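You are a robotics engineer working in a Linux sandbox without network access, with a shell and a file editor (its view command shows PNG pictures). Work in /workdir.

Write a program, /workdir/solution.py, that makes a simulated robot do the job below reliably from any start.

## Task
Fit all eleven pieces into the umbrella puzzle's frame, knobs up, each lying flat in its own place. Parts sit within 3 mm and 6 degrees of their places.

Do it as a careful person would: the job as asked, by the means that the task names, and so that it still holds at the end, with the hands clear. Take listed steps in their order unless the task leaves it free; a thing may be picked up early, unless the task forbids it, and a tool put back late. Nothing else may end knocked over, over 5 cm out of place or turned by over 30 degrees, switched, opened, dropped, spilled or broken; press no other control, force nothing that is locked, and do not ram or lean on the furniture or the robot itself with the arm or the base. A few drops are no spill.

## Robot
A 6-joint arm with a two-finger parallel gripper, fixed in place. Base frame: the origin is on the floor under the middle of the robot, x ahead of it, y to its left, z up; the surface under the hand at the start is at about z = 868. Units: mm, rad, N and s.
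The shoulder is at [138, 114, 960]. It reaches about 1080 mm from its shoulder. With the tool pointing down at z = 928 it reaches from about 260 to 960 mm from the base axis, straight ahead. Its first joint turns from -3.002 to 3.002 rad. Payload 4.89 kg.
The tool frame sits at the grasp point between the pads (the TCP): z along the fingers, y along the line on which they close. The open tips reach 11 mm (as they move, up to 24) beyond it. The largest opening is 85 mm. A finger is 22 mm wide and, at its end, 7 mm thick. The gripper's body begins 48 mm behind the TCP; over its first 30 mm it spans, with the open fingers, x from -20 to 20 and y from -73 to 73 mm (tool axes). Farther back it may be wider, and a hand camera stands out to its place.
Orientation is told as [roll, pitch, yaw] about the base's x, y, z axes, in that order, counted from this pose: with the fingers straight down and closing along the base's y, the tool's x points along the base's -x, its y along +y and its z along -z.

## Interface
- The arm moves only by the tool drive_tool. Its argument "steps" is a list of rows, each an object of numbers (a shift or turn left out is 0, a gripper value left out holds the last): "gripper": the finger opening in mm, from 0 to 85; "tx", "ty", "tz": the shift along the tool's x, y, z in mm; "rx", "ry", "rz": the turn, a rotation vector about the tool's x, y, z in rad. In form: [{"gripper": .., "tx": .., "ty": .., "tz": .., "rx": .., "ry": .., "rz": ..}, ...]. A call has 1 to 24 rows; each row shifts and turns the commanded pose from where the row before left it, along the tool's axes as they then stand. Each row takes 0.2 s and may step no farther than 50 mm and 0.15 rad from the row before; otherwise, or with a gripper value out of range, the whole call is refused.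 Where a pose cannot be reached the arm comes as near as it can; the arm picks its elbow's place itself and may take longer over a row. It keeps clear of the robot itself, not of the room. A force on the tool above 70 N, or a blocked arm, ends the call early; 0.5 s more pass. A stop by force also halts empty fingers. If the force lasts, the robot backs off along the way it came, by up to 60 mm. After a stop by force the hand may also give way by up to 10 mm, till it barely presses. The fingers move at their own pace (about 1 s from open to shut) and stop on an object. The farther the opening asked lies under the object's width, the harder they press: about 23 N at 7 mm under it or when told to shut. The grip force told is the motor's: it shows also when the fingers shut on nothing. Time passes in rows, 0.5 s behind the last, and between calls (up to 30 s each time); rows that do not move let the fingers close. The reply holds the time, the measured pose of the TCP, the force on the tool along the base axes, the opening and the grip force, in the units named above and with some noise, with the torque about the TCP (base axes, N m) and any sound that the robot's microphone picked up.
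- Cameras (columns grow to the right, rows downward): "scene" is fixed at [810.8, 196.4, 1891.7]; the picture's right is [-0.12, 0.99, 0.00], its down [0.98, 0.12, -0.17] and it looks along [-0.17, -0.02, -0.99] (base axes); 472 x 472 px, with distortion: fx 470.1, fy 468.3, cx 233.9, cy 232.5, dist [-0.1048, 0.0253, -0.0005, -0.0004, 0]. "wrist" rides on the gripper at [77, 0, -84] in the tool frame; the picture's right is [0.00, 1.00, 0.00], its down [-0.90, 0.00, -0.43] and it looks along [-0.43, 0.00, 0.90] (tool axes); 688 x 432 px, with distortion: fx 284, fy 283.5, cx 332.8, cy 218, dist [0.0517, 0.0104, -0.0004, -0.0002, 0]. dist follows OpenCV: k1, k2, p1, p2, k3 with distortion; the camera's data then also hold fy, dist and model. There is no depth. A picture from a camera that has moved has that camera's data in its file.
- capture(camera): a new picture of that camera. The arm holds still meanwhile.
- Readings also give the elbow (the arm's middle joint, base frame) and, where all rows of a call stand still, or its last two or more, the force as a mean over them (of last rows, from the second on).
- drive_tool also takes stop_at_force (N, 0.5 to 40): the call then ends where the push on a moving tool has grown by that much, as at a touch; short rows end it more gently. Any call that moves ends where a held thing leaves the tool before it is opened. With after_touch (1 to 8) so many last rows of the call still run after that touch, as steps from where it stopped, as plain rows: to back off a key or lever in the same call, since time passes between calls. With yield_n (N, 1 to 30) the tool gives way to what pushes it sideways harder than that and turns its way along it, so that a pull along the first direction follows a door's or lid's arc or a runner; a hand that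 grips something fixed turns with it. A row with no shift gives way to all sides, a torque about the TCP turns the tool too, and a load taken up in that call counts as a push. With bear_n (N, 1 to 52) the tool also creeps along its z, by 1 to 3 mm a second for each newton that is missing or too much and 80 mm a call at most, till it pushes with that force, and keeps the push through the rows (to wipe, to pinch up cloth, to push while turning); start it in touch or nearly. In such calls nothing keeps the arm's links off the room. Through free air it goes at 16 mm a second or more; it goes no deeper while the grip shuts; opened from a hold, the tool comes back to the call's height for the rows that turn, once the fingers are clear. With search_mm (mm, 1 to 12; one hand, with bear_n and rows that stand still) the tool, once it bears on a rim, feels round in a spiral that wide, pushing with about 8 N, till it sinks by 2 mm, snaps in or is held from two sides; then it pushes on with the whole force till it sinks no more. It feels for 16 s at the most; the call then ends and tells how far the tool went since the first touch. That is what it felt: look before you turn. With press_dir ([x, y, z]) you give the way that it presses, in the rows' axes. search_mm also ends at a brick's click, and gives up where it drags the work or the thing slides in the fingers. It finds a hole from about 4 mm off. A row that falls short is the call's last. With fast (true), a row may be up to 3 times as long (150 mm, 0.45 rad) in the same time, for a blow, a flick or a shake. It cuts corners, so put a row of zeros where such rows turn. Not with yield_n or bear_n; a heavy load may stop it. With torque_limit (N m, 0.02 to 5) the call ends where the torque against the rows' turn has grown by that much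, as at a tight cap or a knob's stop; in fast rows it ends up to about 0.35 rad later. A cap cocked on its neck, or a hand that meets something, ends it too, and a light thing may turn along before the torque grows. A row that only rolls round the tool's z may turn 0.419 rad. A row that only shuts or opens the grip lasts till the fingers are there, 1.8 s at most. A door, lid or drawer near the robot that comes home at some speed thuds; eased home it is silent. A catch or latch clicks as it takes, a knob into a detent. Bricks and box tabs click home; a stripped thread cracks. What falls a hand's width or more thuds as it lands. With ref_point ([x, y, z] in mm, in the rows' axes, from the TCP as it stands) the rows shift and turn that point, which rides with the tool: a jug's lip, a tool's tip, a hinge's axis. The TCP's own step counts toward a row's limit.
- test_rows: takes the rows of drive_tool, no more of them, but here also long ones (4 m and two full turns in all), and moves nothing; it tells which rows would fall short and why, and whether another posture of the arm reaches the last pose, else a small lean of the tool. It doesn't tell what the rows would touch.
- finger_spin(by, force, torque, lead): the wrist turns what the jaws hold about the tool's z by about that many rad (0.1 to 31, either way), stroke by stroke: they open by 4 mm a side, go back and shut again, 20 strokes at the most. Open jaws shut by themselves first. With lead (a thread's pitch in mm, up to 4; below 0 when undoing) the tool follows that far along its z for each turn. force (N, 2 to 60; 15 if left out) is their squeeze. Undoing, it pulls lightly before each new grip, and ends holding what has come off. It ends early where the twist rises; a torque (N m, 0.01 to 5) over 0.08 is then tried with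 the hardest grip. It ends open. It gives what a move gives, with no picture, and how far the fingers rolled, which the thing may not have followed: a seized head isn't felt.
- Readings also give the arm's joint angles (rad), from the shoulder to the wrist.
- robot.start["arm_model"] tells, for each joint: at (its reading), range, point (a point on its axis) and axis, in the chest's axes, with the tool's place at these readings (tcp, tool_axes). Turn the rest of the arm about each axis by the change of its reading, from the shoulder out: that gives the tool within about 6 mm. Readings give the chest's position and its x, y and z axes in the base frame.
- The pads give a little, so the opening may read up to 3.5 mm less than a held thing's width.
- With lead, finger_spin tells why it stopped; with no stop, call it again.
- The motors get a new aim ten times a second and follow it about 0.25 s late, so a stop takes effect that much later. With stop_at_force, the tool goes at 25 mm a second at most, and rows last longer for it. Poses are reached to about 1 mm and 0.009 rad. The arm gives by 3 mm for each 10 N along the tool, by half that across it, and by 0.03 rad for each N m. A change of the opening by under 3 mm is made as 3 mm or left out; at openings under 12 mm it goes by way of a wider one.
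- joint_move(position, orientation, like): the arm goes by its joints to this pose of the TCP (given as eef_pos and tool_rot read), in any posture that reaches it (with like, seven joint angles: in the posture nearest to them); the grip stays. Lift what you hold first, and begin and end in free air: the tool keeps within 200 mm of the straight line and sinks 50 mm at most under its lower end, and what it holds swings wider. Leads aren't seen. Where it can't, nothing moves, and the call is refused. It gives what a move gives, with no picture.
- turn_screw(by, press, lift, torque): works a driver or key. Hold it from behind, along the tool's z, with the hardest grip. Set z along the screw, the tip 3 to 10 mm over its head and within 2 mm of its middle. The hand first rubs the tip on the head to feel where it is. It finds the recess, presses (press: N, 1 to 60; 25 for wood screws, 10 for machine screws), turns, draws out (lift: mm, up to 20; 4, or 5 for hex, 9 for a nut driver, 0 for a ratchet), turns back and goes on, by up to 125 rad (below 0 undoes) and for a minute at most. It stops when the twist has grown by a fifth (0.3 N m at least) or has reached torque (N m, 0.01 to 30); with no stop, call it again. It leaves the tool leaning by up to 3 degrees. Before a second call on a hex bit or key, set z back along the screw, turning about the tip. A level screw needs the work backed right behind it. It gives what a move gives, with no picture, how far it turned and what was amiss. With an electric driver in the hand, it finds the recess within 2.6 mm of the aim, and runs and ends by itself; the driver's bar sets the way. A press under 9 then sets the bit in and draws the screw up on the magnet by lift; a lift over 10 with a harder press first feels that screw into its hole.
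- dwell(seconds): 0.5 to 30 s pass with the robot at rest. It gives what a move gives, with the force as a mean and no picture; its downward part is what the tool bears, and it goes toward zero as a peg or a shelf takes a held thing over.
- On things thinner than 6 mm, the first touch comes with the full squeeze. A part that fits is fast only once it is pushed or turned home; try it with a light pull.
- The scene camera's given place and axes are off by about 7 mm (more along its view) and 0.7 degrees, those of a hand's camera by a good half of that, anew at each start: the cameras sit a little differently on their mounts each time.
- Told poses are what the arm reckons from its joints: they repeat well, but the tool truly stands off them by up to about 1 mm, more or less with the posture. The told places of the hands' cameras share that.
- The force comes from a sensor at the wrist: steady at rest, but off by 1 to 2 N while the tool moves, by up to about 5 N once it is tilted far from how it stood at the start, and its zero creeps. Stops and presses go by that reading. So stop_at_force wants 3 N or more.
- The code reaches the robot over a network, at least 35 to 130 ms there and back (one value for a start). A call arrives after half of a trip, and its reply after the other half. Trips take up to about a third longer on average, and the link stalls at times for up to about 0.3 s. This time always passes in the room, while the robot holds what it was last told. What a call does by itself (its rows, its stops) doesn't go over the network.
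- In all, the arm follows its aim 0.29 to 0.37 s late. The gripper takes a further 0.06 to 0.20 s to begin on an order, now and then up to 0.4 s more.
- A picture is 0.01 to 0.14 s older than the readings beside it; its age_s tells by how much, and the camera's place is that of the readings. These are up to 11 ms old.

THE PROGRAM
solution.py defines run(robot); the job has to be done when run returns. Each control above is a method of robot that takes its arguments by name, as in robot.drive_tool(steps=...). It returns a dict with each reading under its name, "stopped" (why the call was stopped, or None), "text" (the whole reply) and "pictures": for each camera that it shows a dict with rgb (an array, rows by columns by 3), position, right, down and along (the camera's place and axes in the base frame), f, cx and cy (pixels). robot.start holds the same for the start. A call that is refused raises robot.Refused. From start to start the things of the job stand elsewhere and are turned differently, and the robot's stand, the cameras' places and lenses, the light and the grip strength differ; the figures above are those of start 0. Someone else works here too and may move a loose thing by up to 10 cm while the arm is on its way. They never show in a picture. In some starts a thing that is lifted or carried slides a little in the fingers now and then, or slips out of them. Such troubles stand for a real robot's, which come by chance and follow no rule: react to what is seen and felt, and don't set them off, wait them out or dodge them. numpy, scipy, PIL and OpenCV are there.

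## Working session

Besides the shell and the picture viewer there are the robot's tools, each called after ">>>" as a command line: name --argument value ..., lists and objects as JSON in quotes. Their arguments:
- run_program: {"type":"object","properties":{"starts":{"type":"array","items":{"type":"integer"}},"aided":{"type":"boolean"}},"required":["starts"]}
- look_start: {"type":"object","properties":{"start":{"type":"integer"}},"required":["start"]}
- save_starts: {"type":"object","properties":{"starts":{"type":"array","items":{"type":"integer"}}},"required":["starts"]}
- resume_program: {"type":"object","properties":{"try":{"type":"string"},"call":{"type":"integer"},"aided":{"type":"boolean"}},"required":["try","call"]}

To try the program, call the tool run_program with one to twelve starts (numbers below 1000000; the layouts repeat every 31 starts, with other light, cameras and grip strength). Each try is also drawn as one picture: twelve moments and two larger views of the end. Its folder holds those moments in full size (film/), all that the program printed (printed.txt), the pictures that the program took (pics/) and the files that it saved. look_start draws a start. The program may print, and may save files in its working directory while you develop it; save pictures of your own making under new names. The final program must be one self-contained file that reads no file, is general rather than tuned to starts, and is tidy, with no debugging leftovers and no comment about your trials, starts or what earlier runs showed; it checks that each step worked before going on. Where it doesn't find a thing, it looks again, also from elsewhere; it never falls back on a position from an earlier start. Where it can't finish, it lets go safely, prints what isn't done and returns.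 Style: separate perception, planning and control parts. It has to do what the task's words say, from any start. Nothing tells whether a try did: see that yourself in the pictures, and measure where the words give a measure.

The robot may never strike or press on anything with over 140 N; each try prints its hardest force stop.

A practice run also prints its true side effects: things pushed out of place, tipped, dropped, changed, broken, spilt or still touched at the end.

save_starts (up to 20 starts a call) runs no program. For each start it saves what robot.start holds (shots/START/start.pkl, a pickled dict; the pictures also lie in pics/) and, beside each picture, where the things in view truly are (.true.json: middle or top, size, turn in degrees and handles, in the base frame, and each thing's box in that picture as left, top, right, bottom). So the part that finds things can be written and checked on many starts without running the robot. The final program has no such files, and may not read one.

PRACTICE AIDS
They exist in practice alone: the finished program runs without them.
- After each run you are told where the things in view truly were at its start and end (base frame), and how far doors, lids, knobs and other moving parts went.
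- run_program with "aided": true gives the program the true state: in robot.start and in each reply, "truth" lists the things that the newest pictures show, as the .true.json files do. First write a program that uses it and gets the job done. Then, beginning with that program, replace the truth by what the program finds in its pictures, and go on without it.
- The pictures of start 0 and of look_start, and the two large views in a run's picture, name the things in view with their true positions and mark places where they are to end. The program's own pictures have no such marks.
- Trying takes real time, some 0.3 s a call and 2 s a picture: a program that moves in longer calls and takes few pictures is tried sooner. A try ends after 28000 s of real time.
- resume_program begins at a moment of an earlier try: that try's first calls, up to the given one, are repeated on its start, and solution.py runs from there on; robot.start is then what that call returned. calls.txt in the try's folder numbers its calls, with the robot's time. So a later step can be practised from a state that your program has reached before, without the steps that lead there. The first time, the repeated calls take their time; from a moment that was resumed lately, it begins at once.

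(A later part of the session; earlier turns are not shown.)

>>> run_program --starts '[6,7,16]' --aided true

```text
start 6: the program ran to its end; ended at 592 s after 377 calls; force stops 0; side effects: none; picture: runs/011_start6/film.png
truly, at the start (base frame, mm): puzzle frame middle [719.0, 79.0, 875.0], turned -90.0 degrees; canopy piece middle [678.0, -114.0, 880.0], turned -62.0 degrees; canopy piece middle [902.0, 169.0, 880.0], turned -3.0 degrees; canopy piece middle [777.0, -142.0, 880.0], turned 54.0 degrees; canopy piece middle [511.0, 29.0, 880.0], turned 159.0 degrees; canopy piece middle [713.0, 274.0, 880.0], turned -90.0 degrees; handle piece middle [936.0, -3.0, 880.0], turned -127.0 degrees; cloud piece middle [534.0, 122.0, 880.0], turned 134.0 degrees; cloud piece middle [678.0, -212.0, 880.0], turned -155.0 degrees; large raindrop piece middle [568.0, -162.0, 880.0], turned -152.0 degrees; medium raindrop piece middle [516.0, 214.0, 880.0], turned 66.0 degrees; small raindrop piece middle [604.0, -89.0, 880.0], turned -166.0 degrees; first bench drawer middle [656.0, 62.0, 695.0], slid to 0.0 (shut 0.0, open 360.0)
truly, at the end (base frame, mm): puzzle frame middle [719.0, 79.0, 875.0], turned -90.0 degrees; canopy piece middle [764.0, 156.0, 889.0], turned -90.0 degrees; canopy piece middle [761.0, 139.0, 889.0], turned -90.0 degrees; canopy piece middle [758.0, 110.0, 889.0], turned -89.0 degrees; canopy piece middle [761.0, 82.0, 889.0], turned -91.0 degrees; canopy piece middle [764.0, 65.0, 889.0], turned -90.0 degrees; handle piece middle [680.0, 129.0, 889.0], turned -90.0 degrees; cloud piece middle [667.0, 42.0, 889.0], turned -90.0 degrees; cloud piece middle [664.0, -2.0, 889.0], turned -90.0 degrees; large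 raindrop piece middle [770.0, -8.0, 889.0], turned -90.0 degrees; medium raindrop piece middle [711.0, 7.0, 889.0], turned -90.0 degrees; small raindrop piece middle [690.0, 166.0, 889.0], turned -90.0 degrees
truly, parts that move: first bench drawer slides from 0 (shut) to 360 (open) mm: 0 at the start, 0 to 0 on the way, 0 at the end
yellow panel: it does not lie flat in its seat
yellow panel: it is not where it was
green panel: it does not lie flat in its seat
All eleven pieces lie in place.

start 7: the program ran to its end; ended at 3998 s after 2835 calls; force stops 0; side effects: none; picture: runs/011_start7/film.png
truly, at the start (base frame, mm): puzzle frame middle [885.0, 175.0, 875.0], turned -90.0 degrees; canopy piece middle [701.0, -78.0, 880.0], turned -52.0 degrees; canopy piece middle [1081.0, 199.0, 880.0], turned -32.0 degrees; canopy piece middle [726.0, 170.0, 880.0], turned -122.0 degrees; canopy piece middle [671.0, 75.0, 880.0], turned 163.0 degrees; canopy piece middle [740.0, 391.0, 880.0], turned 91.0 degrees; handle piece middle [907.0, -49.0, 880.0], turned -41.0 degrees; cloud piece middle [712.0, 267.0, 880.0], turned 8.0 degrees; cloud piece middle [799.0, -83.0, 880.0], turned 95.0 degrees; large raindrop piece middle [634.0, 168.0, 880.0], turned -49.0 degrees; medium raindrop piece middle [1037.0, 299.0, 880.0], turned -50.0 degrees; small raindrop piece middle [1003.0, 7.0, 880.0], turned 17.0 degrees
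truly, at the end (base frame, mm): puzzle frame middle [886.0, 175.0, 875.0], turned -90.0 degrees; canopy piece middle [931.0, 252.0, 889.0], turned -90.0 degrees; canopy piece middle [728.0, 219.0, 880.0], turned -89.0 degrees; canopy piece middle [924.0, 207.0, 889.0], turned -90.0 degrees; canopy piece middle [928.0, 178.0, 889.0], turned -90.0 degrees; canopy piece middle [931.0, 161.0, 889.0], turned -90.0 degrees; handle piece middle [847.0, 225.0, 889.0], turned -90.0 degrees; cloud piece middle [833.0, 138.0, 889.0], turned -91.0 degrees; cloud piece middle [831.0, 94.0, 889.0], turned -90.0 degrees; large raindrop piece middle [937.0, 88.0, 889.0], turned -90.0 degrees; medium raindrop piece middle [878.0, 103.0, 889.0], turned -90.0 degrees; small raindrop piece middle [858.0, 262.0, 889.0], turned -90.0 degrees
truly, parts that move: second bench drawer slides from 0 (shut) to 360 (open) mm: 0 at the start, 0 to 0 on the way, 0 at the end; first bench drawer slides from 0 (shut) to 360 (open) mm: 0 at the start, 0 to 0 on the way, 0 at the end
red panel: it does not lie flat in its seat
red panel: it has shifted in the fingers
red panel: it does not lie flat in its seat
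orange panel: it has shifted in the fingers
orange panel: it has shifted in the fingers
orange panel: it has shifted in the fingers
orange panel: it has shifted in the fingers
orange panel: it has shifted in the fingers
green panel: it has shifted in the fingers
grey cloud: it does not lie flat in its seat
grey cloud: it does not go in
grey cloud: it does not lie flat in its seat
grey cloud: it is not where it was
grey cloud: it is not to be seen
grey cloud: it is not to be seen
orange panel: it has shifted in the fingers
orange panel: it does not sit in the fingers as it should
orange panel: it has shifted in the fingers
orange panel: it does not sit in the fingers as it should
orange panel: it does not sit in the fingers as it should
orange panel: it does not sit in the fingers as it should
grey cloud: it is not to be seen
grey cloud: it is not to be seen
grey cloud: it is not to be seen
grey cloud: it is not to be seen
grey cloud: it is not to be seen
grey cloud: it is not to be seen
small raindrop: it has shifted in the fingers
orange panel: it is not to be seen
orange panel: it is not to be seen
orange panel: it is not to be seen
orange panel: it is not to be seen
orange panel: it is not to be seen
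orange panel: it is not to be seen
grey cloud: it is not to be seen
grey cloud: it is not to be seen
grey cloud: it is not to be seen
grey cloud: it is not to be seen
grey cloud: it is not to be seen
grey cloud: it is not to be seen
Not in the frame: orange panel, grey cloud, small raindrop.

start 16: the program ran to its end; ended at 3849 s after 2817 calls; force stops 0; side effects: none; picture: runs/011_start16/film.png
truly, at the start (base frame, mm): puzzle frame middle [666.0, 38.0, 875.0], turned -43.0 degrees; canopy piece middle [715.0, -166.0, 880.0], turned -121.0 degrees; canopy piece middle [469.0, 77.0, 880.0], turned -62.0 degrees; canopy piece middle [533.0, -122.0, 880.0], turned 89.0 degrees; canopy piece middle [397.0, 33.0, 880.0], turned -153.0 degrees; canopy piece middle [530.0, 204.0, 880.0], turned 26.0 degrees; handle piece middle [874.0, 104.0, 880.0], turned -167.0 degrees; cloud piece middle [454.0, -51.0, 880.0], turned 37.0 degrees; cloud piece middle [840.0, -80.0, 880.0], turned 79.0 degrees; large raindrop piece middle [611.0, -201.0, 880.0], turned 36.0 degrees; medium raindrop piece middle [328.0, 75.0, 880.0], turned -140.0 degrees; small raindrop piece middle [709.0, -290.0, 880.0], turned -29.0 degrees
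truly, at the end (base frame, mm): puzzle frame middle [667.0, 39.0, 875.0], turned -43.0 degrees; canopy piece middle [642.0, 125.0, 889.0], turned -43.0 degrees; canopy piece middle [652.0, 110.0, 889.0], turned -44.0 degrees; canopy piece middle [670.0, 88.0, 889.0], turned -43.0 degrees; canopy piece middle [695.0, 72.0, 889.0], turned -44.0 degrees; canopy piece middle [708.0, 62.0, 889.0], turned -44.0 degrees; handle piece middle [604.0, 45.0, 889.0], turned -43.0 degrees; cloud piece middle [658.0, -25.0, 889.0], turned -44.0 degrees; cloud piece middle [689.0, -55.0, 894.0], turned -40.0 degrees; large raindrop piece middle [764.0, 16.0, 889.0], turned -44.0 degrees; medium raindrop piece middle [714.0, -16.0, 889.0], turned -43.0 degrees; small raindrop piece middle [584.0, 78.0, 889.0], turned -43.0 degrees
truly, parts that move: first bench drawer slides from 0 (shut) to 360 (open) mm: 0 at the start, 0 to 0 on the way, 0 at the end; second bench drawer slides from 0 (shut) to 360 (open) mm: 0 at the start, 0 to 0 on the way, 0 at the end
purple panel: it does not lie flat in its seat
purple panel: it does not go in
purple panel: it does not lie flat in its seat
purple panel: it does not lie flat in its seat
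purple panel: it does not go in
green panel: it does not lie flat in its seat
green panel: it does not go in
green panel: it does not lie flat in its seat
green panel: it is not where it was
green panel: it is not where it was
green panel: it is not where it was
yellow panel: the arm fell short on its way
orange panel: it does not lie flat in its seat
orange panel: it does not lie flat in its seat
grey cloud: the hand could not rise
grey cloud: the arm fell short on its way
grey cloud: it does not lie flat in its seat
grey cloud: the arm fell short on its way
grey cloud: it is not to be seen
grey cloud: it is not to be seen
white cloud: it has shifted in the fingers
small raindrop: it is not where it was
grey cloud: it is not to be seen
grey cloud: it is not to be seen
grey cloud: it is not to be seen
grey cloud: it is not to be seen
grey cloud: it is not to be seen
grey cloud: it is not to be seen
grey cloud: it is not to be seen
grey cloud: it is not to be seen
grey cloud: it is not to be seen
grey cloud: it is not to be seen
grey cloud: it is not to be seen
grey cloud: it is not to be seen
Not in the frame: grey cloud.
```

```bash
cd /workdir; ls; ls dev; ls runs | tail -20; wc -l dev/*.py
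```

```text
dev
mont.py
pics
runs
shots
solution.py
start0
stats.py
a_head.py
b_see.py
base0.py
build.py
c_plan.py
cal0.pkl
d_ctl.py
e_job.py
frame1.pkl
gen.py
m1.py
m2.py
m3.py
m4.py
m5.py
m6.py
m7.py
m8.py
mlib.py
model.pkl
mosaic.png
pieces1.pkl
pim.pkl
poly.pkl
rp.py
sol.py
t1.py
t2.py
u1.py
u10.py
u11.py
u12.py
u13.py
u2.py
u3.py
u4.py
u5.py
u6.py
u7.py
u8.py
u9.py
worlds.pkl
x1.py
x2.py
z_dbg.py
003_start5
004_start12
004_start27
004_start5
005_start5
006_start5
007_start5
008_start6
009_start6
010_start6
011_start16
011_start6
011_start7
   201 dev/a_head.py
   396 dev/b_see.py
    32 dev/base0.py
     8 dev/build.py
   343 dev/c_plan.py
   117 dev/d_ctl.py
   393 dev/e_job.py
    13 dev/gen.py
    34 dev/m1.py
    56 dev/m2.py
    13 dev/m3.py
    57 dev/m4.py
    10 dev/m5.py
    45 dev/m6.py
    63 dev/m7.py
    12 dev/m8.py
    61 dev/mlib.py
    35 dev/rp.py
  1458 dev/sol.py
    20 dev/t1.py
    23 dev/t2.py
     8 dev/u1.py
    23 dev/u10.py
    55 dev/u11.py
    11 dev/u12.py
    14 dev/u13.py
    26 dev/u2.py
    14 dev/u3.py
     9 dev/u4.py
     6 dev/u5.py
    23 dev/u6.py
     9 dev/u7.py
    18 dev/u8.py
     3 dev/u9.py
    44 dev/x1.py
    18 dev/x2.py
    60 dev/z_dbg.py
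  3731 total
```

```bash
cd /workdir/dev; cat a_head.py | cut -c1-200
```

```text
"""Fit the eleven knobbed pieces of the umbrella puzzle into its frame.

Parts of this file: geometry, the puzzle's drawing, perception, planning, control, the job.
Poses are 4 x 4 matrices in the base frame; lengths are in mm and angles in rad. The pose of
a piece is that of its top face at the foot of its knob, the frame's that of its top's middle.
"""
import contextlib
import itertools
from collections import namedtuple

import cv2
import numpy as np
from scipy import ndimage, optimize
from scipy.spatial import Delaunay, cKDTree
from scipy.spatial.transform import Rotation


# ================================================================== geometry

def shift(x=0.0, y=0.0, z=0.0):
    pose = np.eye(4)
    pose[:3, 3] = x, y, z
    return pose


def turn(x=0.0, y=0.0, z=0.0):
    pose = np.eye(4)
    pose[:3, :3] = cv2.Rodrigues(np.array([x, y, z], float))[0]
    return pose


def nudge(six):
    """A shift and a rotation vector as one pose."""
    return shift(*six[:3]) @ turn(*six[3:])


def offset(a, b):
    """The shift and rotation vector that lead from pose a to pose b, in a's axes."""
    d = np.linalg.inv(a) @ b
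    return np.r_[d[:3, 3], Rotation.from_matrix(d[:3, :3]).as_rotvec()]


def flat(x, y, z, yaw):
    return shift(x, y, z) @ turn(z=yaw)


def yaw_of(pose):
    return float(np.arctan2(pose[1, 0] - pose[0, 1], pose[0, 0] + pose[1, 1]))


def tilt_of(pose):
    return float(np.arccos(np.clip(pose[2, 2], -1, 1)))


def levelled(pose, z):
    return flat(pose[0, 3], pose[1, 3], z, yaw_of(pose))


def apart(a, b):
    """The level distance between two poses."""
    return float(np.linalg.norm(a[:2, 3] - b[:2, 3]))


def put(pose, points, z=0.0):
    """Points given in a pose's axes, in its parent's; 2-D points lie at height z."""
    points = np.asarray(points, float)
    if points.shape[-1] == 2:
        return points @ pose[:3, :2].T + (pose[:3, 3] + z * pose[:3, 2])
    return points @ pose[:3, :3].T + pose[:3, 3]


def unit(vectors):
    return vectors / (np.linalg.norm(vectors, axis=-1, keepdims=True) + 1e-12)


def rectangle(half_x, half_y):
    return np.array([(-1, -1), (1, -1), (1, 1), (-1, 1)], float) * (half_x, half_y)


def circle(radius, count=16):
    angles = np.linspace(0, 2 * np.pi, count, endpoint=False)
    return radius * np.stack([np.cos(angles), np.sin(angles)], 1)


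def trace(polygon, step):
    """Points along an anticlockwise polygon, and the outward normals there."""
    points, normals = [], []
    for a, b in zip(polygon, np.roll(polygon, -1, 0)):
        count = int(round(np.linalg.norm(b - a) / step))
        along = unit(b - a)
        points += [a + (b - a) * (i + 0.5) / count for i in range(count)]
        normals += [(along[1], -along[0])] * count
    return np.array(points), np.array(normals)


# ================================================================== the puzzle's drawing

TABLE_Z = 868.0                 # nominal; measured anew with the hand camera
TABLE_DEPTH = 600.0             # from its front edge to the wall
FRAME_HEIGHT = 15.0
FRAME_HALF = (120.0, 95.0)
THICKNESS = 6.0                 # of a piece; also the depth of the pockets
PLAY = 0.57                     # between a piece and its pocket's wall
KNOB_RADIUS = 6.0
KNOB_HEIGHT = 19.0
BOX_HEIGHT = 240.0              # the cardboard box that stands beside the work
BOX_RIM = (183.0, 139.0)        # its half sizes at the rim
BOX_FLAPS = (204.0, 159.0)      # and over the hanging flaps


class Piece:
    """A piece: its pocket, its knob's seat in the frame, its outline round the knob, and its
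    tint (log red/green and log blue/green, less those of the wooden table)."""

    def __init__(self, name, pocket, seat, tint, outline):
        self.name, self.pocket = name, pocket
        self.seat = shift(*seat)
        self.tint = np.array(tint)
        self.outline = np.array(outline)
        self.points, self.normals = trace(self.outline, 1.2)
        self.radius = float(np.linalg.norm(self.outline, axis=1).max())
        inner = self.points - 2.5 * self.normals
        roomy = cKDTree(self.points).query(inner)[0] > 2.2
        self.face = inner[roomy & (np.linalg.norm(inner, axis=1) > KNOB_RADIUS + 1)]


PIECES = [
    Piece("red panel", "canopy", (-83.07, 42.37), (0.62, 0.28), [
        (34.08, 37.55), (22.00, 33.98), (15.48, 31.00), (3.38, 23.32), (1.23, 21.42),
        (-7.54, 13.05), (-15.74, 1.32), (-21.34, -11.55), (-24.25, -25.43), (-24.50, -31.67),
        (-21.92, -29.69), (-16.23, -27.36), (-10.58, -26.61), (-4.43, -27.41), (0.65, -29.51),
        (3.83, -31.70), (10.09, 4.08), (22.60, 25.80), (21.64, 25.31), (21.65, 25.31),
        (35.64, 32.37)]),
    Piece("orange panel", "canopy", (-58.82, 39.99), (0.25, -0.26), [
        (11.59, 34.06), (-1.18, 27.68), (-13.61, 5.99), (-19.53, -28.57), (-18.88, -29.06),
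        (-10.51, -24.96), (-4.50, -24.23), (1.26, -24.99), (10.49, -29.44), (12.61, 6.15),
        (16.97, 28.10), (14.58, 29.65)]),
    Piece("yellow panel", "canopy", (-32.07, 37.97), (-0.06, -0.49), [
        (-13.51, 8.33), (-15.62, -27.35), (-14.74, -27.83), (-11.16, -25.16), (-5.85, -23.00),
        (-0.03, -22.23), (5.92, -22.99), (11.42, -25.24), (14.73, -27.81), (15.66, -27.32),
        (13.53, 8.19), (9.38, 29.43), (6.45, 27.94), (-0.05, 26.65), (-6.60, 27.94),
        (-9.38, 29.48)]),
    Piece("green panel", "canopy", (-5.22, 39.99), (-0.56, -0.23), [
        (-14.58, 29.65), (-16.97, 28.10), (-12.61, 6.15), (-10.49, -29.44), (-1.26, -24.99),
        (4.50, -24.23), (10.51, -24.96), (18.88, -29.06), (19.53, -28.57), (13.61, 5.99),
        (1.18, 27.68), (-11.59, 34.06)]),
    Piece("purple panel", "canopy", (19.03, 42.37), (0.14, 0.91), [
        (-35.64, 32.37), (-21.65, 25.31), (-21.64, 25.31), (-22.60, 25.80), (-10.09, 4.08),
        (-3.83, -31.70), (-0.65, -29.51), (4.43, -27.41), (10.58, -26.61), (16.23, -27.36),
        (21.92, -29.69), (24.50, -31.67), (24.25, -25.43), (21.34, -11.55), (15.74, 1.32),
        (7.54, 13.05), (-1.23, 21.42), (-3.38, 23.32), (-15.48, 31.00), (-22.00, 33.98),
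        (-34.08, 37.55)]),
    Piece("handle", "handle", (-31.70, -42.30), (0.27, 0.6), [
        (-0.55, 47.39), (-3.91, 46.38), (-6.48, 43.92), (-7.48, 40.35), (-7.51, -14.72),
        (-9.14, -20.95), (-13.14, -24.89), (-18.11, -26.25), (-23.65, -24.82), (-27.47, -21.00),
        (-30.12, -11.25), (-34.56, -8.82), (-38.28, -8.90), (-41.31, -10.72), (-43.22, -13.86),
        (-43.26, -17.24), (-41.03, -25.97), (-39.19, -29.51), (-32.44, -36.28), (-29.08, -38.24),
        (-20.75, -40.45), (-19.53, -40.63), (-16.52, -40.61), (-7.83, -38.28), (-4.62, -36.59),
        (-2.13, -34.23), (2.17, -29.91), (4.18, -26.56), (6.82, -15.62), (6.79, 40.08),
        (6.08, 43.55), (3.22, 46.56)]),
    Piece("white cloud", "cloud", (37.89, -56.46), (-0.2, 0.4), [
        (9.09, 30.16), (0.80, 28.49), (-6.20, 23.81), (-8.94, 20.55), (-10.99, 16.73),
        (-12.41, 11.05), (-17.33, 10.81), (-20.24, 9.93), (-25.78, 6.24), (-27.87, 3.68),
        (-30.34, -2.31), (-30.32, -8.71), (-29.40, -11.86), (-25.78, -17.28), (-23.30, -19.35),
        (-17.23, -21.91), (22.94, -22.25), (27.71, -5.65), (17.74, 6.35), (21.71, 26.20),
        (13.33, 29.74)]),
    Piece("grey cloud", "cloud", (79.74, -57.70), (-0.23, 0.42), [
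        (-20.40, 22.67), (-23.41, 7.79), (-13.40, -4.25), (-18.19, -20.94), (12.45, -21.02),
        (17.46, -19.86), (19.61, -18.85), (23.62, -14.90), (24.94, -12.27), (25.90, -7.28),
        (24.84, -2.09), (23.62, 0.20), (19.77, 4.09), (17.35, 5.29), (12.83, 6.36), (11.49, 12.64),
        (9.80, 16.00), (4.65, 21.15), (1.31, 22.95), (-5.88, 24.40), (-9.58, 24.01),
        (-14.91, 21.95), (-19.56, 26.47)]),
    Piece("large raindrop", "large", (87.43, 45.71), (-0.6, 0.72), [
        (4.30, 28.19), (-14.83, 4.15), (-17.62, -1.78), (-17.91, -8.31), (-15.75, -14.23),
        (-11.37, -19.17), (-5.45, -21.92), (1.16, -22.26), (7.12, -20.04), (11.93, -15.65),
        (14.75, -9.70), (15.02, -3.23), (8.67, 31.42), (7.21, 31.80)]),
    Piece("medium raindrop", "medium", (73.85, -5.85), (-0.6, 0.72), [
        (-5.60, -10.26), (-1.74, -13.43), (2.91, -14.80), (7.82, -14.27), (12.11, -11.96),
        (14.93, -8.66), (15.74, -6.70), (16.72, -3.30), (16.19, 1.67), (13.77, 5.95),
        (10.19, 8.90), (5.77, 10.31), (3.95, 10.50), (-21.27, 12.27), (-22.09, 10.72)]),
    Piece("small raindrop", "small", (-86.38, -30.55), (-0.6, 0.72), [
        (-8.29, 4.20), (-10.85, 0.88), (-11.76, -3.17), (-11.05, -7.07), (-9.06, -10.39),
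        (-5.89, -12.65), (-2.02, -13.69), (1.92, -13.02), (5.17, -11.12), (7.67, -7.64),
        (8.26, -4.51), (8.66, 0.09), (9.06, 17.45), (7.56, 18.14)]),
]


def frame_edges():
    """The edges of the frame's top: points, normals off the wood, and the piece at each."""
    points, normals = trace(rectangle(*FRAME_HALF), 2.4)
    straight = (np.abs(points) < np.array(FRAME_HALF) - 9).any(1)
    parts = [(points[straight], normals[straight], np.full(straight.sum(), -1))]
    for index, piece in enumerate(PIECES):
        rim = piece.points + piece.seat[:2, 3] + PLAY * piece.normals
        others = np.vstack([p.points + p.seat[:2, 3] for p in PIECES if p is not piece])
        wall = np.flatnonzero(cKDTree(others).query(rim)[0] > 2)[::2]
        parts.append((rim[wall], -piece.normals[wall], np.full(len(wall), index)))
    return [np.concatenate(column) for column in zip(*parts)]


FRAME_POINTS, FRAME_NORMALS, FRAME_OWNER = frame_edges()
```

```bash
cd /workdir/dev; cat b_see.py
```

```text
# ================================================================== perception

Fit = namedtuple("Fit", "pose support seen")   # shares of the outline: on an edge, in view
Edges = namedtuple("Edges", "pixels normals weights visible")

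NO_FIT = Fit(None, 0.0, 0.0)
GAMMA = 2.2
ON_A_PLANE = (20, 20, 0.3, 0.003, 0.003, 0.5)  # how far a fit may stray: shifts, turns
IN_PLACE = (2, 2, 0.05, 0.001, 0.001, 0.1)
ANY_WAY = (20, 20, 10, 0.15, 0.15, 0.5)


def merit_of(fit):
    return fit.support * min(1.0, fit.seen / 0.6)


def finger_blocks(opening):
    """Convex blocks, as corner points in the tool's axes, that cover the fingers' image."""
    gap = opening / 2
    back = float(np.interp(opening, [12, 24, 40, 60, 85], [0, 0.1, 1.7, 5.2, 12.7]))
    blocks = [[(-0.4, 6.4, 20), (-0.4, 6.4, -14)],          # inner side, outer side, z
              [(2, 9.6, 10.8), (2, 11.8, 6), (1.5, 11.8, -15), (1.5, 14, -20)],
              [(1.5, 30, -19.5), (1.5, 36, -26), (1.5, 62, -62)],
              [(-gap, 50, -50), (-gap, 50, -70)]]
    return [np.array([(x, side * (gap + y), z - back) for inner, outer, z in block
                      for x in (-11, 11) for y in (inner, outer)])
            for side in (-1, 1) for block in blocks]


def chroma(rgb):
    logs = np.log(np.maximum(rgb, 0) + 8.0)
    return np.stack([logs[..., 0] - logs[..., 1], logs[..., 2] - logs[..., 1]], -1)


def camera_pose(picture):
    pose = shift(*picture["position"])
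    axes = np.array([picture["right"], picture["down"], picture["along"]], float).T
    pose[:3, :3] = Rotation.from_matrix(axes).as_matrix()
    return pose


class View:
    """A picture, its camera, and a mask of what the fingers leave free."""

    def __init__(self, picture, mount=np.eye(4), tool=None, opening=None):
        self.image = cv2.GaussianBlur(np.asarray(picture["rgb"], np.float32), (0, 0), 0.6)
        self.told = camera_pose(picture)
        self.focal = np.array([picture["f"], picture.get("fy", picture["f"])], float)
        self.centre = np.array([picture["cx"], picture["cy"]], float)
        self.dist = np.asarray(picture.get("dist", np.zeros(5)), float)
        self.tool, self.opening = tool, opening
        self.remount(mount)

    def remount(self, mount):
        """Take account of how the camera sits off its told place."""
        self.pose = self.told @ mount
        self.free = np.zeros(self.image.shape[:2], np.uint8)
        self.free[2:-2, 2:-2] = 1
        if self.tool is not None:
            for block in finger_blocks(self.opening):
                self.cover(self.free, put(self.tool, block))

    def pin(self, seen, known):
        """Move the camera so that a thing seen at one pose falls on its known one."""
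        self.pose = known @ np.linalg.inv(seen) @ self.pose

    def project(self, points, pose=None):
        pose = self.pose if pose is None else pose
        local = (points - pose[:3, 3]) @ pose[:3, :3]
        depth = np.maximum(local[..., 2], 0.25 * np.hypot(local[..., 0], local[..., 1]) + 1e-6)
        x, y = local[..., 0] / depth, local[..., 1] / depth
        k1, k2, p1, p2, k3 = self.dist
        r2 = x * x + y * y
        near = np.minimum(r2, 2.5)
        gain = 1 + near * (k1 + near * (k2 + near * k3))
        bent = np.stack([x * gain + 2 * p1 * x * y + p2 * (r2 + 2 * x * x),
                         y * gain + 2 * p2 * x * y + p1 * (r2 + 2 * y * y)], -1)
        return bent * self.focal + self.centre

    def cover(self, mask, points, convex=True):
        """Blank out in a mask what a body with these corners hides."""
        pixels = np.round(self.project(points)).astype(np.int32)
        pixels = cv2.convexHull(pixels) if convex else pixels
        cv2.fillPoly(mask, [pixels], 0)
        cv2.polylines(mask, [pixels], True, 0, 2)

    def without(self, knobs=(), bodies=()):
        """The free mask less the knobs at some poses and some (piece, pose) bodies."""
        mask = self.free.copy()
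        ring = circle(KNOB_RADIUS)
        for pose in knobs:
            self.cover(mask, np.vstack([put(pose, 0.8 * ring), put(pose, ring, KNOB_HEIGHT)]))
        for piece, pose in bodies:
            for z in (0, -THICKNESS / 2, -THICKNESS):
                self.cover(mask, put(pose, piece.outline, z), convex=False)
        return mask

    def colours(self, pixels):
        grid = np.float32(pixels).reshape(len(pixels), -1, 2)
        found = cv2.remap(self.image, grid, None, cv2.INTER_CUBIC, None, cv2.BORDER_REPLICATE)
        return found.reshape(pixels.shape[:-1] + (3,))

    def shows(self, pixels, mask=None):
        grid = np.float32(pixels).reshape(len(pixels), -1, 2)
        found = cv2.remap(self.free if mask is None else mask, grid, None, cv2.INTER_NEAREST)
        return found.reshape(pixels.shape[:-1]) > 0


class Chart:
    """A view redrawn to scale on a square of a level plane: columns along x, rows along y."""

    def __init__(self, view, middle, half, z, step, mask=None):
        ticks = np.arange(-half, half + step / 2, step)
        self.z, self.step = z, step
        self.xy = np.stack(np.meshgrid(ticks + middle[0], ticks + middle[1]), -1)
        pixels = view.project(put(np.eye(4), self.xy, z))
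        self.image, self.valid = view.colours(pixels), view.shows(pixels, mask)

    def edge_field(self, blur):
        """Edges as complex numbers: their sharpness (0 to 1) at twice their normals' angle."""
        logs = np.log(np.maximum(self.image, 0) + 20)
        slope = cv2.Sobel(logs, cv2.CV_32F, 1, 0) + 1j * cv2.Sobel(logs, cv2.CV_32F, 0, 1)
        field = (slope ** 2).mean(2) * ndimage.binary_erosion(self.valid, iterations=2)
        return ndimage.gaussian_filter(field / (np.abs(field) + 0.25 ** 2), blur)

    def edge_match(self, field, points, normals, yaw):
        """How well an outline, turned by yaw, lies on edges with its middle at each cell."""
        rotation = turn(z=yaw)[:2, :2]
        cells = np.round(points @ rotation.T / self.step).astype(int)
        size = np.abs(cells).max()
        kernel = np.zeros((2 * size + 1, 2 * size + 1), complex)
        doubled = (normals @ rotation.T @ (1, 1j)) ** 2 / len(points)
        np.add.at(kernel, (cells[:, 1] + size, cells[:, 0] + size), doubled)
        return correlate(field.real, kernel.real) + correlate(field.imag, kernel.imag)

    def peak(self, score):
        cell = np.unravel_index(np.argmax(score), score.shape)
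        return float(score[cell]), *self.xy[cell]


def correlate(image, kernel):
    return cv2.filter2D(np.float32(image), -1, np.float32(kernel),
                        borderType=cv2.BORDER_CONSTANT)


def find_edges(view, points, normals, pose, reach, mask, face=None):
    """Seek the edge of a face within reach (pixels) of each point of its outline. The face
    has the given chroma, or, with none given, is brighter than what lies beside it."""
    pixels = view.project(put(pose, points))
    along = unit(view.project(put(pose, points + normals[:, ::-1] * (-0.1, 0.1))) - pixels)
    across = along[:, ::-1] * (-1, 1)
    step, margin = 0.5, 4
    ticks = np.arange(-reach - margin * step, reach + (margin + 0.5) * step, step)
    profile = np.maximum(view.colours(pixels[:, None] + ticks[:, None] * across[:, None]), 0)
    level = profile.mean((1, 2), keepdims=True) + 1
    light = level * (profile / level) ** GAMMA / GAMMA
    slope = ndimage.gaussian_filter1d(light, 0.9, axis=1, order=1, mode="nearest") / step
    inside = profile[:, :-2 * margin]
    if face is None:
        strength, likeness = np.maximum(-slope.mean(2), 0), 1.0
    else:
        strength = np.sqrt((slope ** 2).mean(2))
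        spread = 0.1 + 0.2 * np.linalg.norm(face)
        likeness = np.exp(-((chroma(inside) - face) ** 2).sum(2) / (2 * spread ** 2))
    before, here, after = (strength[:, margin + d:len(ticks) - margin + d] for d in (-1, 0, 1))
    contrast = here / (inside.mean(2) + 25)
    merit = (here > before) * (here >= after) * likeness * contrast ** 2 / (contrast ** 2 + 0.002)
    ticks = ticks[margin:-margin]
    best = np.arange(len(points)), np.argmax(merit * np.exp(-0.25 * (ticks / reach) ** 2), 1)
    bend = np.minimum(before[best] - 2 * here[best] + after[best], -1e-6)
    found = ticks[best[1]] + step * np.clip((before[best] - after[best]) / (2 * bend), -1, 1)
    visible = view.shows(pixels + 1.5 * across, mask) & view.shows(pixels - 1.5 * across, mask)
    weights = np.where(visible & (merit[best] > 0.12), merit[best], 0)
    return Edges(pixels + found[:, None] * across, across, weights, visible)


def edge_errors(view, points, pose, edges, camera=None):
    return ((view.project(put(pose, points), camera) - edges.pixels) * edges.normals).sum(1)


def robust_solve(errors, weights, values, spread, scale, rounds=3):
    """Gauss-Newton steps on pixel errors, with values expected within spread of zero."""
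    probes = np.diag(np.minimum(np.asarray(spread, float) * 1e-2, 1e-3))
    prior = 1 / np.asarray(spread, float) ** 2
    for _ in range(rounds):
        now = errors(values)
        slopes = np.stack([(errors(values + p) - now) / p.sum() for p in probes], 1)
        weighted = slopes.T * (2 * weights / (1 + (now / scale) ** 2) ** 2)
        values = values - np.linalg.solve(weighted @ slopes + np.diag(prior),
                                          weighted @ now + prior * values)
    return values


def fit_outline(sights, points, normals, guess, spread, reaches, trust=1.0):
    """Draw an outline on to the edges in some (view, mask, face chroma) sights, seeking them
    ever nearer by."""
    def errors(v):
        return np.concatenate([edge_errors(view, points, guess @ nudge(v), found)
                               for (view, _, _), found in zip(sights, edges)])

    values = np.zeros(6)
    for reach in reaches:
        edges = [find_edges(view, points, normals, guess @ nudge(values), reach, mask, face)
                 for view, mask, face in sights]
        weights = np.concatenate([found.weights * trust for found in edges])
        values = robust_solve(errors, weights, values, spread, 0.6 * reach)
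    good = (weights > 0) & (np.abs(errors(values)) < 0.9)
    visible = np.concatenate([found.visible for found in edges])
    return Fit(guess @ nudge(values), good.sum() / max(visible.sum(), 1), visible.mean())


def fit_frame(view, guess, reaches=(5, 3, 1.5), seated=(), loose=(), spread=ON_A_PLANE):
    """The frame's pose, with some pieces in it and some (piece, pose) pairs above it."""
    knobs = [guess @ piece.seat for piece in seated] + [pose for _, pose in loose]
    trust = np.where(np.isin(FRAME_OWNER, [PIECES.index(p) for p in seated]), 0.1, 1.0)
    return fit_outline([(view, view.without(knobs, loose), None)], FRAME_POINTS, FRAME_NORMALS,
                       guess, spread, reaches, trust)


def find_frame(view, middle, half, z, seated=(), loose=()):
    """Search a square for the frame, turned any way."""
    chart = Chart(view, middle, half, z, 3.0)
    field = chart.edge_field(1.0)
    peaks = sorted((*chart.peak(chart.edge_match(field, FRAME_POINTS, FRAME_NORMALS, yaw)), yaw)
                   for yaw in np.radians(np.arange(0, 360, 3)))
    fits = [fit_frame(view, flat(x, y, z, yaw), (6, 3, 1.5), seated, loose,
                      (20, 20, 4, 0.01, 0.01, 0.5)) for _, x, y, yaw in peaks[-5:]]
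    return max(fits, key=lambda fit: fit.support * min(fit.seen, 0.4))


def calibrate(views, guesses, frame):
    """From views of the frame all round: how the hand camera sits, the frame's pose, and the
    error left in pixels. The arm may stand a little off its told pose in each view."""
    spread = np.r_[4, 4, 4, 0.01, 0.01, 0.01, 30, 30, 3, 0.2,
                   np.tile(np.repeat((0.4, 0.0008), 3), len(views))]
    values = np.zeros(len(spread))

    def frame_at(v):
        return frame @ flat(*v[6:10])

    def errors(v):
        return np.concatenate([
            edge_errors(view, FRAME_POINTS, frame_at(v), found, view.told @ nudge(v[:6] + own))
            for view, found, own in zip(views, edges, v[10:].reshape(-1, 6))])

    edges = [find_edges(view, FRAME_POINTS, FRAME_NORMALS, guess, 1.5, view.free)
             for view, guess in zip(views, guesses)]
    weights = 8 * np.concatenate([found.weights for found in edges])
    for scale in (100, 5, 1):
        values = robust_solve(errors, weights, values, spread, scale)
    return nudge(values[:6]), frame_at(values), np.median(np.abs(errors(values)[weights > 0]))


def table_chroma(views, frame):
    """The chroma of the table round the frame, against which tints are judged."""
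    ring = np.vstack([trace(rectangle(*np.add(FRAME_HALF, gap)), 5)[0] for gap in (30, 50, 70)])
    samples = []
    for view in views:
        pixels = view.project(put(frame, ring, -FRAME_HEIGHT))
        samples.append(chroma(view.colours(pixels))[view.shows(pixels)])
    return np.median(np.vstack(samples), 0)


def wood_match(rgb, wood):
    """From 0 to 1: how like the table's wood some colours are."""
    return np.exp(-((chroma(rgb) - wood) ** 2).sum(-1) / (2 * 0.12 ** 2))


def tint_match(piece, tints):
    """From 0 to 1: how like the piece's paint some tints are."""
    full = np.linalg.norm(piece.tint)
    along = tints @ piece.tint / full
    aside = np.abs(tints @ (piece.tint[::-1] * (-1, 1))) / full
    return (np.clip((along / full - 0.2) / 0.45, 0, 1)
            * np.clip(2 - aside / (0.04 + 0.25 * np.abs(along)), 0, 1)
            * np.clip(4 - 2 * along / full, 0, 1))


def fit_piece(views, piece, guess, wood, reaches=(4, 2.5, 1.5), spread=ON_A_PLANE, knobs=()):
    """A piece's pose near a guess, with other knobs in the way; no support where its paint
    does not show there."""
    sights = []
    for view in views:
        mask = view.without([guess, *knobs])
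        pixels = view.project(put(guess, piece.face))
        shades = chroma(view.colours(pixels))[view.shows(pixels, mask)]
        painted = tint_match(piece, shades - wood) > 0.4
        if painted.sum() < max(3, 0.3 * len(shades)):
            return Fit(guess, 0.0, 0.0)
        sights.append((view, mask, np.median(shades[painted], 0)))
    return fit_outline(sights, piece.points, piece.normals, guess, spread, reaches)


def stencil(piece, yaw, step):
    """A kernel that adds up a turned piece's face and takes off a band round it."""
    fine = 4
    size = int((piece.radius + 8) / step)
    canvas = np.zeros(((2 * size + 1) * fine,) * 2, np.uint8)
    middle = len(canvas) // 2
    corners = np.int32(np.round(put(turn(z=yaw), piece.outline)[:, :2] * fine / step + middle))
    face = cv2.fillPoly(canvas.copy(), [corners], 1)
    band = cv2.polylines(canvas, [corners], True, 1, int(10 * fine / step)) > face
    cv2.circle(face, (middle, middle), int(KNOB_RADIUS * fine / step), 0, -1)
    kernel = face / face.sum() - band / band.sum()
    return cv2.resize(kernel, (2 * size + 1,) * 2, interpolation=cv2.INTER_AREA) * fine ** 2


def sightings(charts, piece, wood, count, any_yaw=False):
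    """Yield the likeliest poses of a piece on charts of one square, by paint and shape."""
    chart = charts[0]
    paint = np.mean([tint_match(piece, chroma(c.image) - wood) * c.valid for c in charts], 0)
    if paint.sum() * chart.step ** 2 < 30:
        return
    yaws = np.radians(np.arange(0, 360, 10))
    scores = np.stack([correlate(paint, stencil(piece, yaw, chart.step)) for yaw in yaws])
    near, turns = (int(45 / chart.step), 18) if any_yaw else (int(8 / chart.step), 2)
    for _ in range(count):
        k, row, column = np.unravel_index(np.argmax(scores), scores.shape)
        if scores[k, row, column] < 0.15:
            return
        scores[np.arange(k - turns, k + turns + 1) % len(yaws),
               max(row - near, 0):row + near + 1, max(column - near, 0):column + near + 1] = 0
        yield flat(*chart.xy[row, column], chart.z, yaws[k])


def find_piece(view, chart, piece, wood):
    """The best fit of a piece that lies knob up anywhere in a chart's plane."""
    best = NO_FIT
    for guess in sightings([chart], piece, wood, 8):
        fit = fit_piece([view], piece, guess, wood, (5, 3))
        fit = fit_piece([view], piece, levelled(fit.pose, chart.z), wood, (2, 1.5))
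        best = max(best, fit, key=merit_of)
        if merit_of(best) > 0.93:
            break
    return best


def locate_piece(views, piece, near, table_z, wood, knobs):
    """From two views, the best fit of a piece near a pose, at any height and maybe tilted."""
    def guesses():
        yield near
        for height in np.arange(THICKNESS, 32, 5):
            charts = [Chart(view, near[:2, 3], 75, table_z + height, 1.5) for view in views]
            yield from sightings(charts, piece, wood, 3)

    best = NO_FIT
    for guess in guesses():
        fit = fit_piece(views, piece, guess, wood, (5, 3), ANY_WAY, knobs)
        fit = fit_piece(views, piece, fit.pose, wood, (2.5, 1.5), ANY_WAY, knobs)
        best = max(best, fit, key=merit_of)
        if merit_of(best) > 0.88:
            break
    return best


def find_box(views, middle, table_z):
    """The fit of the box's rim, sought round a place."""
    points, normals = trace(rectangle(*BOX_RIM), 4.0)
    top = table_z + BOX_HEIGHT
    charts = [Chart(view, middle, 520, top, 4.0) for view in views]
    field = sum(chart.edge_field(1.0) for chart in charts)
    field = field - ndimage.gaussian_filter(field, 6)
    peaks = sorted((*charts[0].peak(charts[0].edge_match(field, points, normals, yaw)), yaw)
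                   for yaw in np.radians(np.arange(0, 180, 1.5)))
    sights = [(view, view.free, None) for view in views]
    return max((fit_outline(sights, points, -normals, flat(x, y, top, yaw),
                            (20, 20, 5, 0.01, 0.01, 0.1), (5, 3, 2))
                for _, x, y, yaw in peaks[-5:]), key=merit_of)


def find_table_edge(view, frame):
    """Where the table's wood ends along a straight line behind the frame: a pose on that line
    whose x axis points off the table."""
    wood = table_chroma([view], frame)
    out, along = np.meshgrid(np.arange(90.0, 700, 3), np.arange(-300.0, 301, 6))
    options = []
    for yaw in np.arctan2(frame[1, 3], frame[0, 3]) + np.radians(np.arange(-70, 71)):
        axes = flat(frame[0, 3], frame[1, 3], frame[2, 3] - FRAME_HEIGHT, yaw)
        pixels = view.project(put(axes, np.stack([out, along], -1)))
        wooden = wood_match(view.colours(pixels), wood)
        drop = ((wooden[:, :-6] - wooden[:, 6:]) * view.shows(pixels)[:, 6:]).mean(0)
        drop = ndimage.gaussian_filter1d(drop, 1.5)
        options.append((drop.max(), axes @ shift(out[0, np.argmax(drop) + 3])))
    return max(options, key=lambda option: option[0])[1]


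def lies_in_seat(piece, pose):
    """Whether a pose, in the frame's axes, is that of a piece lying flat in its own place."""
    return (apart(pose, piece.seat) < 2 and abs(yaw_of(pose)) < 0.09
            and np.abs(put(pose, piece.outline)[:, 2]).max() < 2)


def settled(piece, pose, table_z):
    """A measured pose, made exactly level where it is that of a piece flat on the table."""
    level = levelled(pose, table_z + THICKNESS)
    return level if np.abs(put(pose, piece.outline)[:, 2] - level[2, 3]).max() < 2 else pose
```

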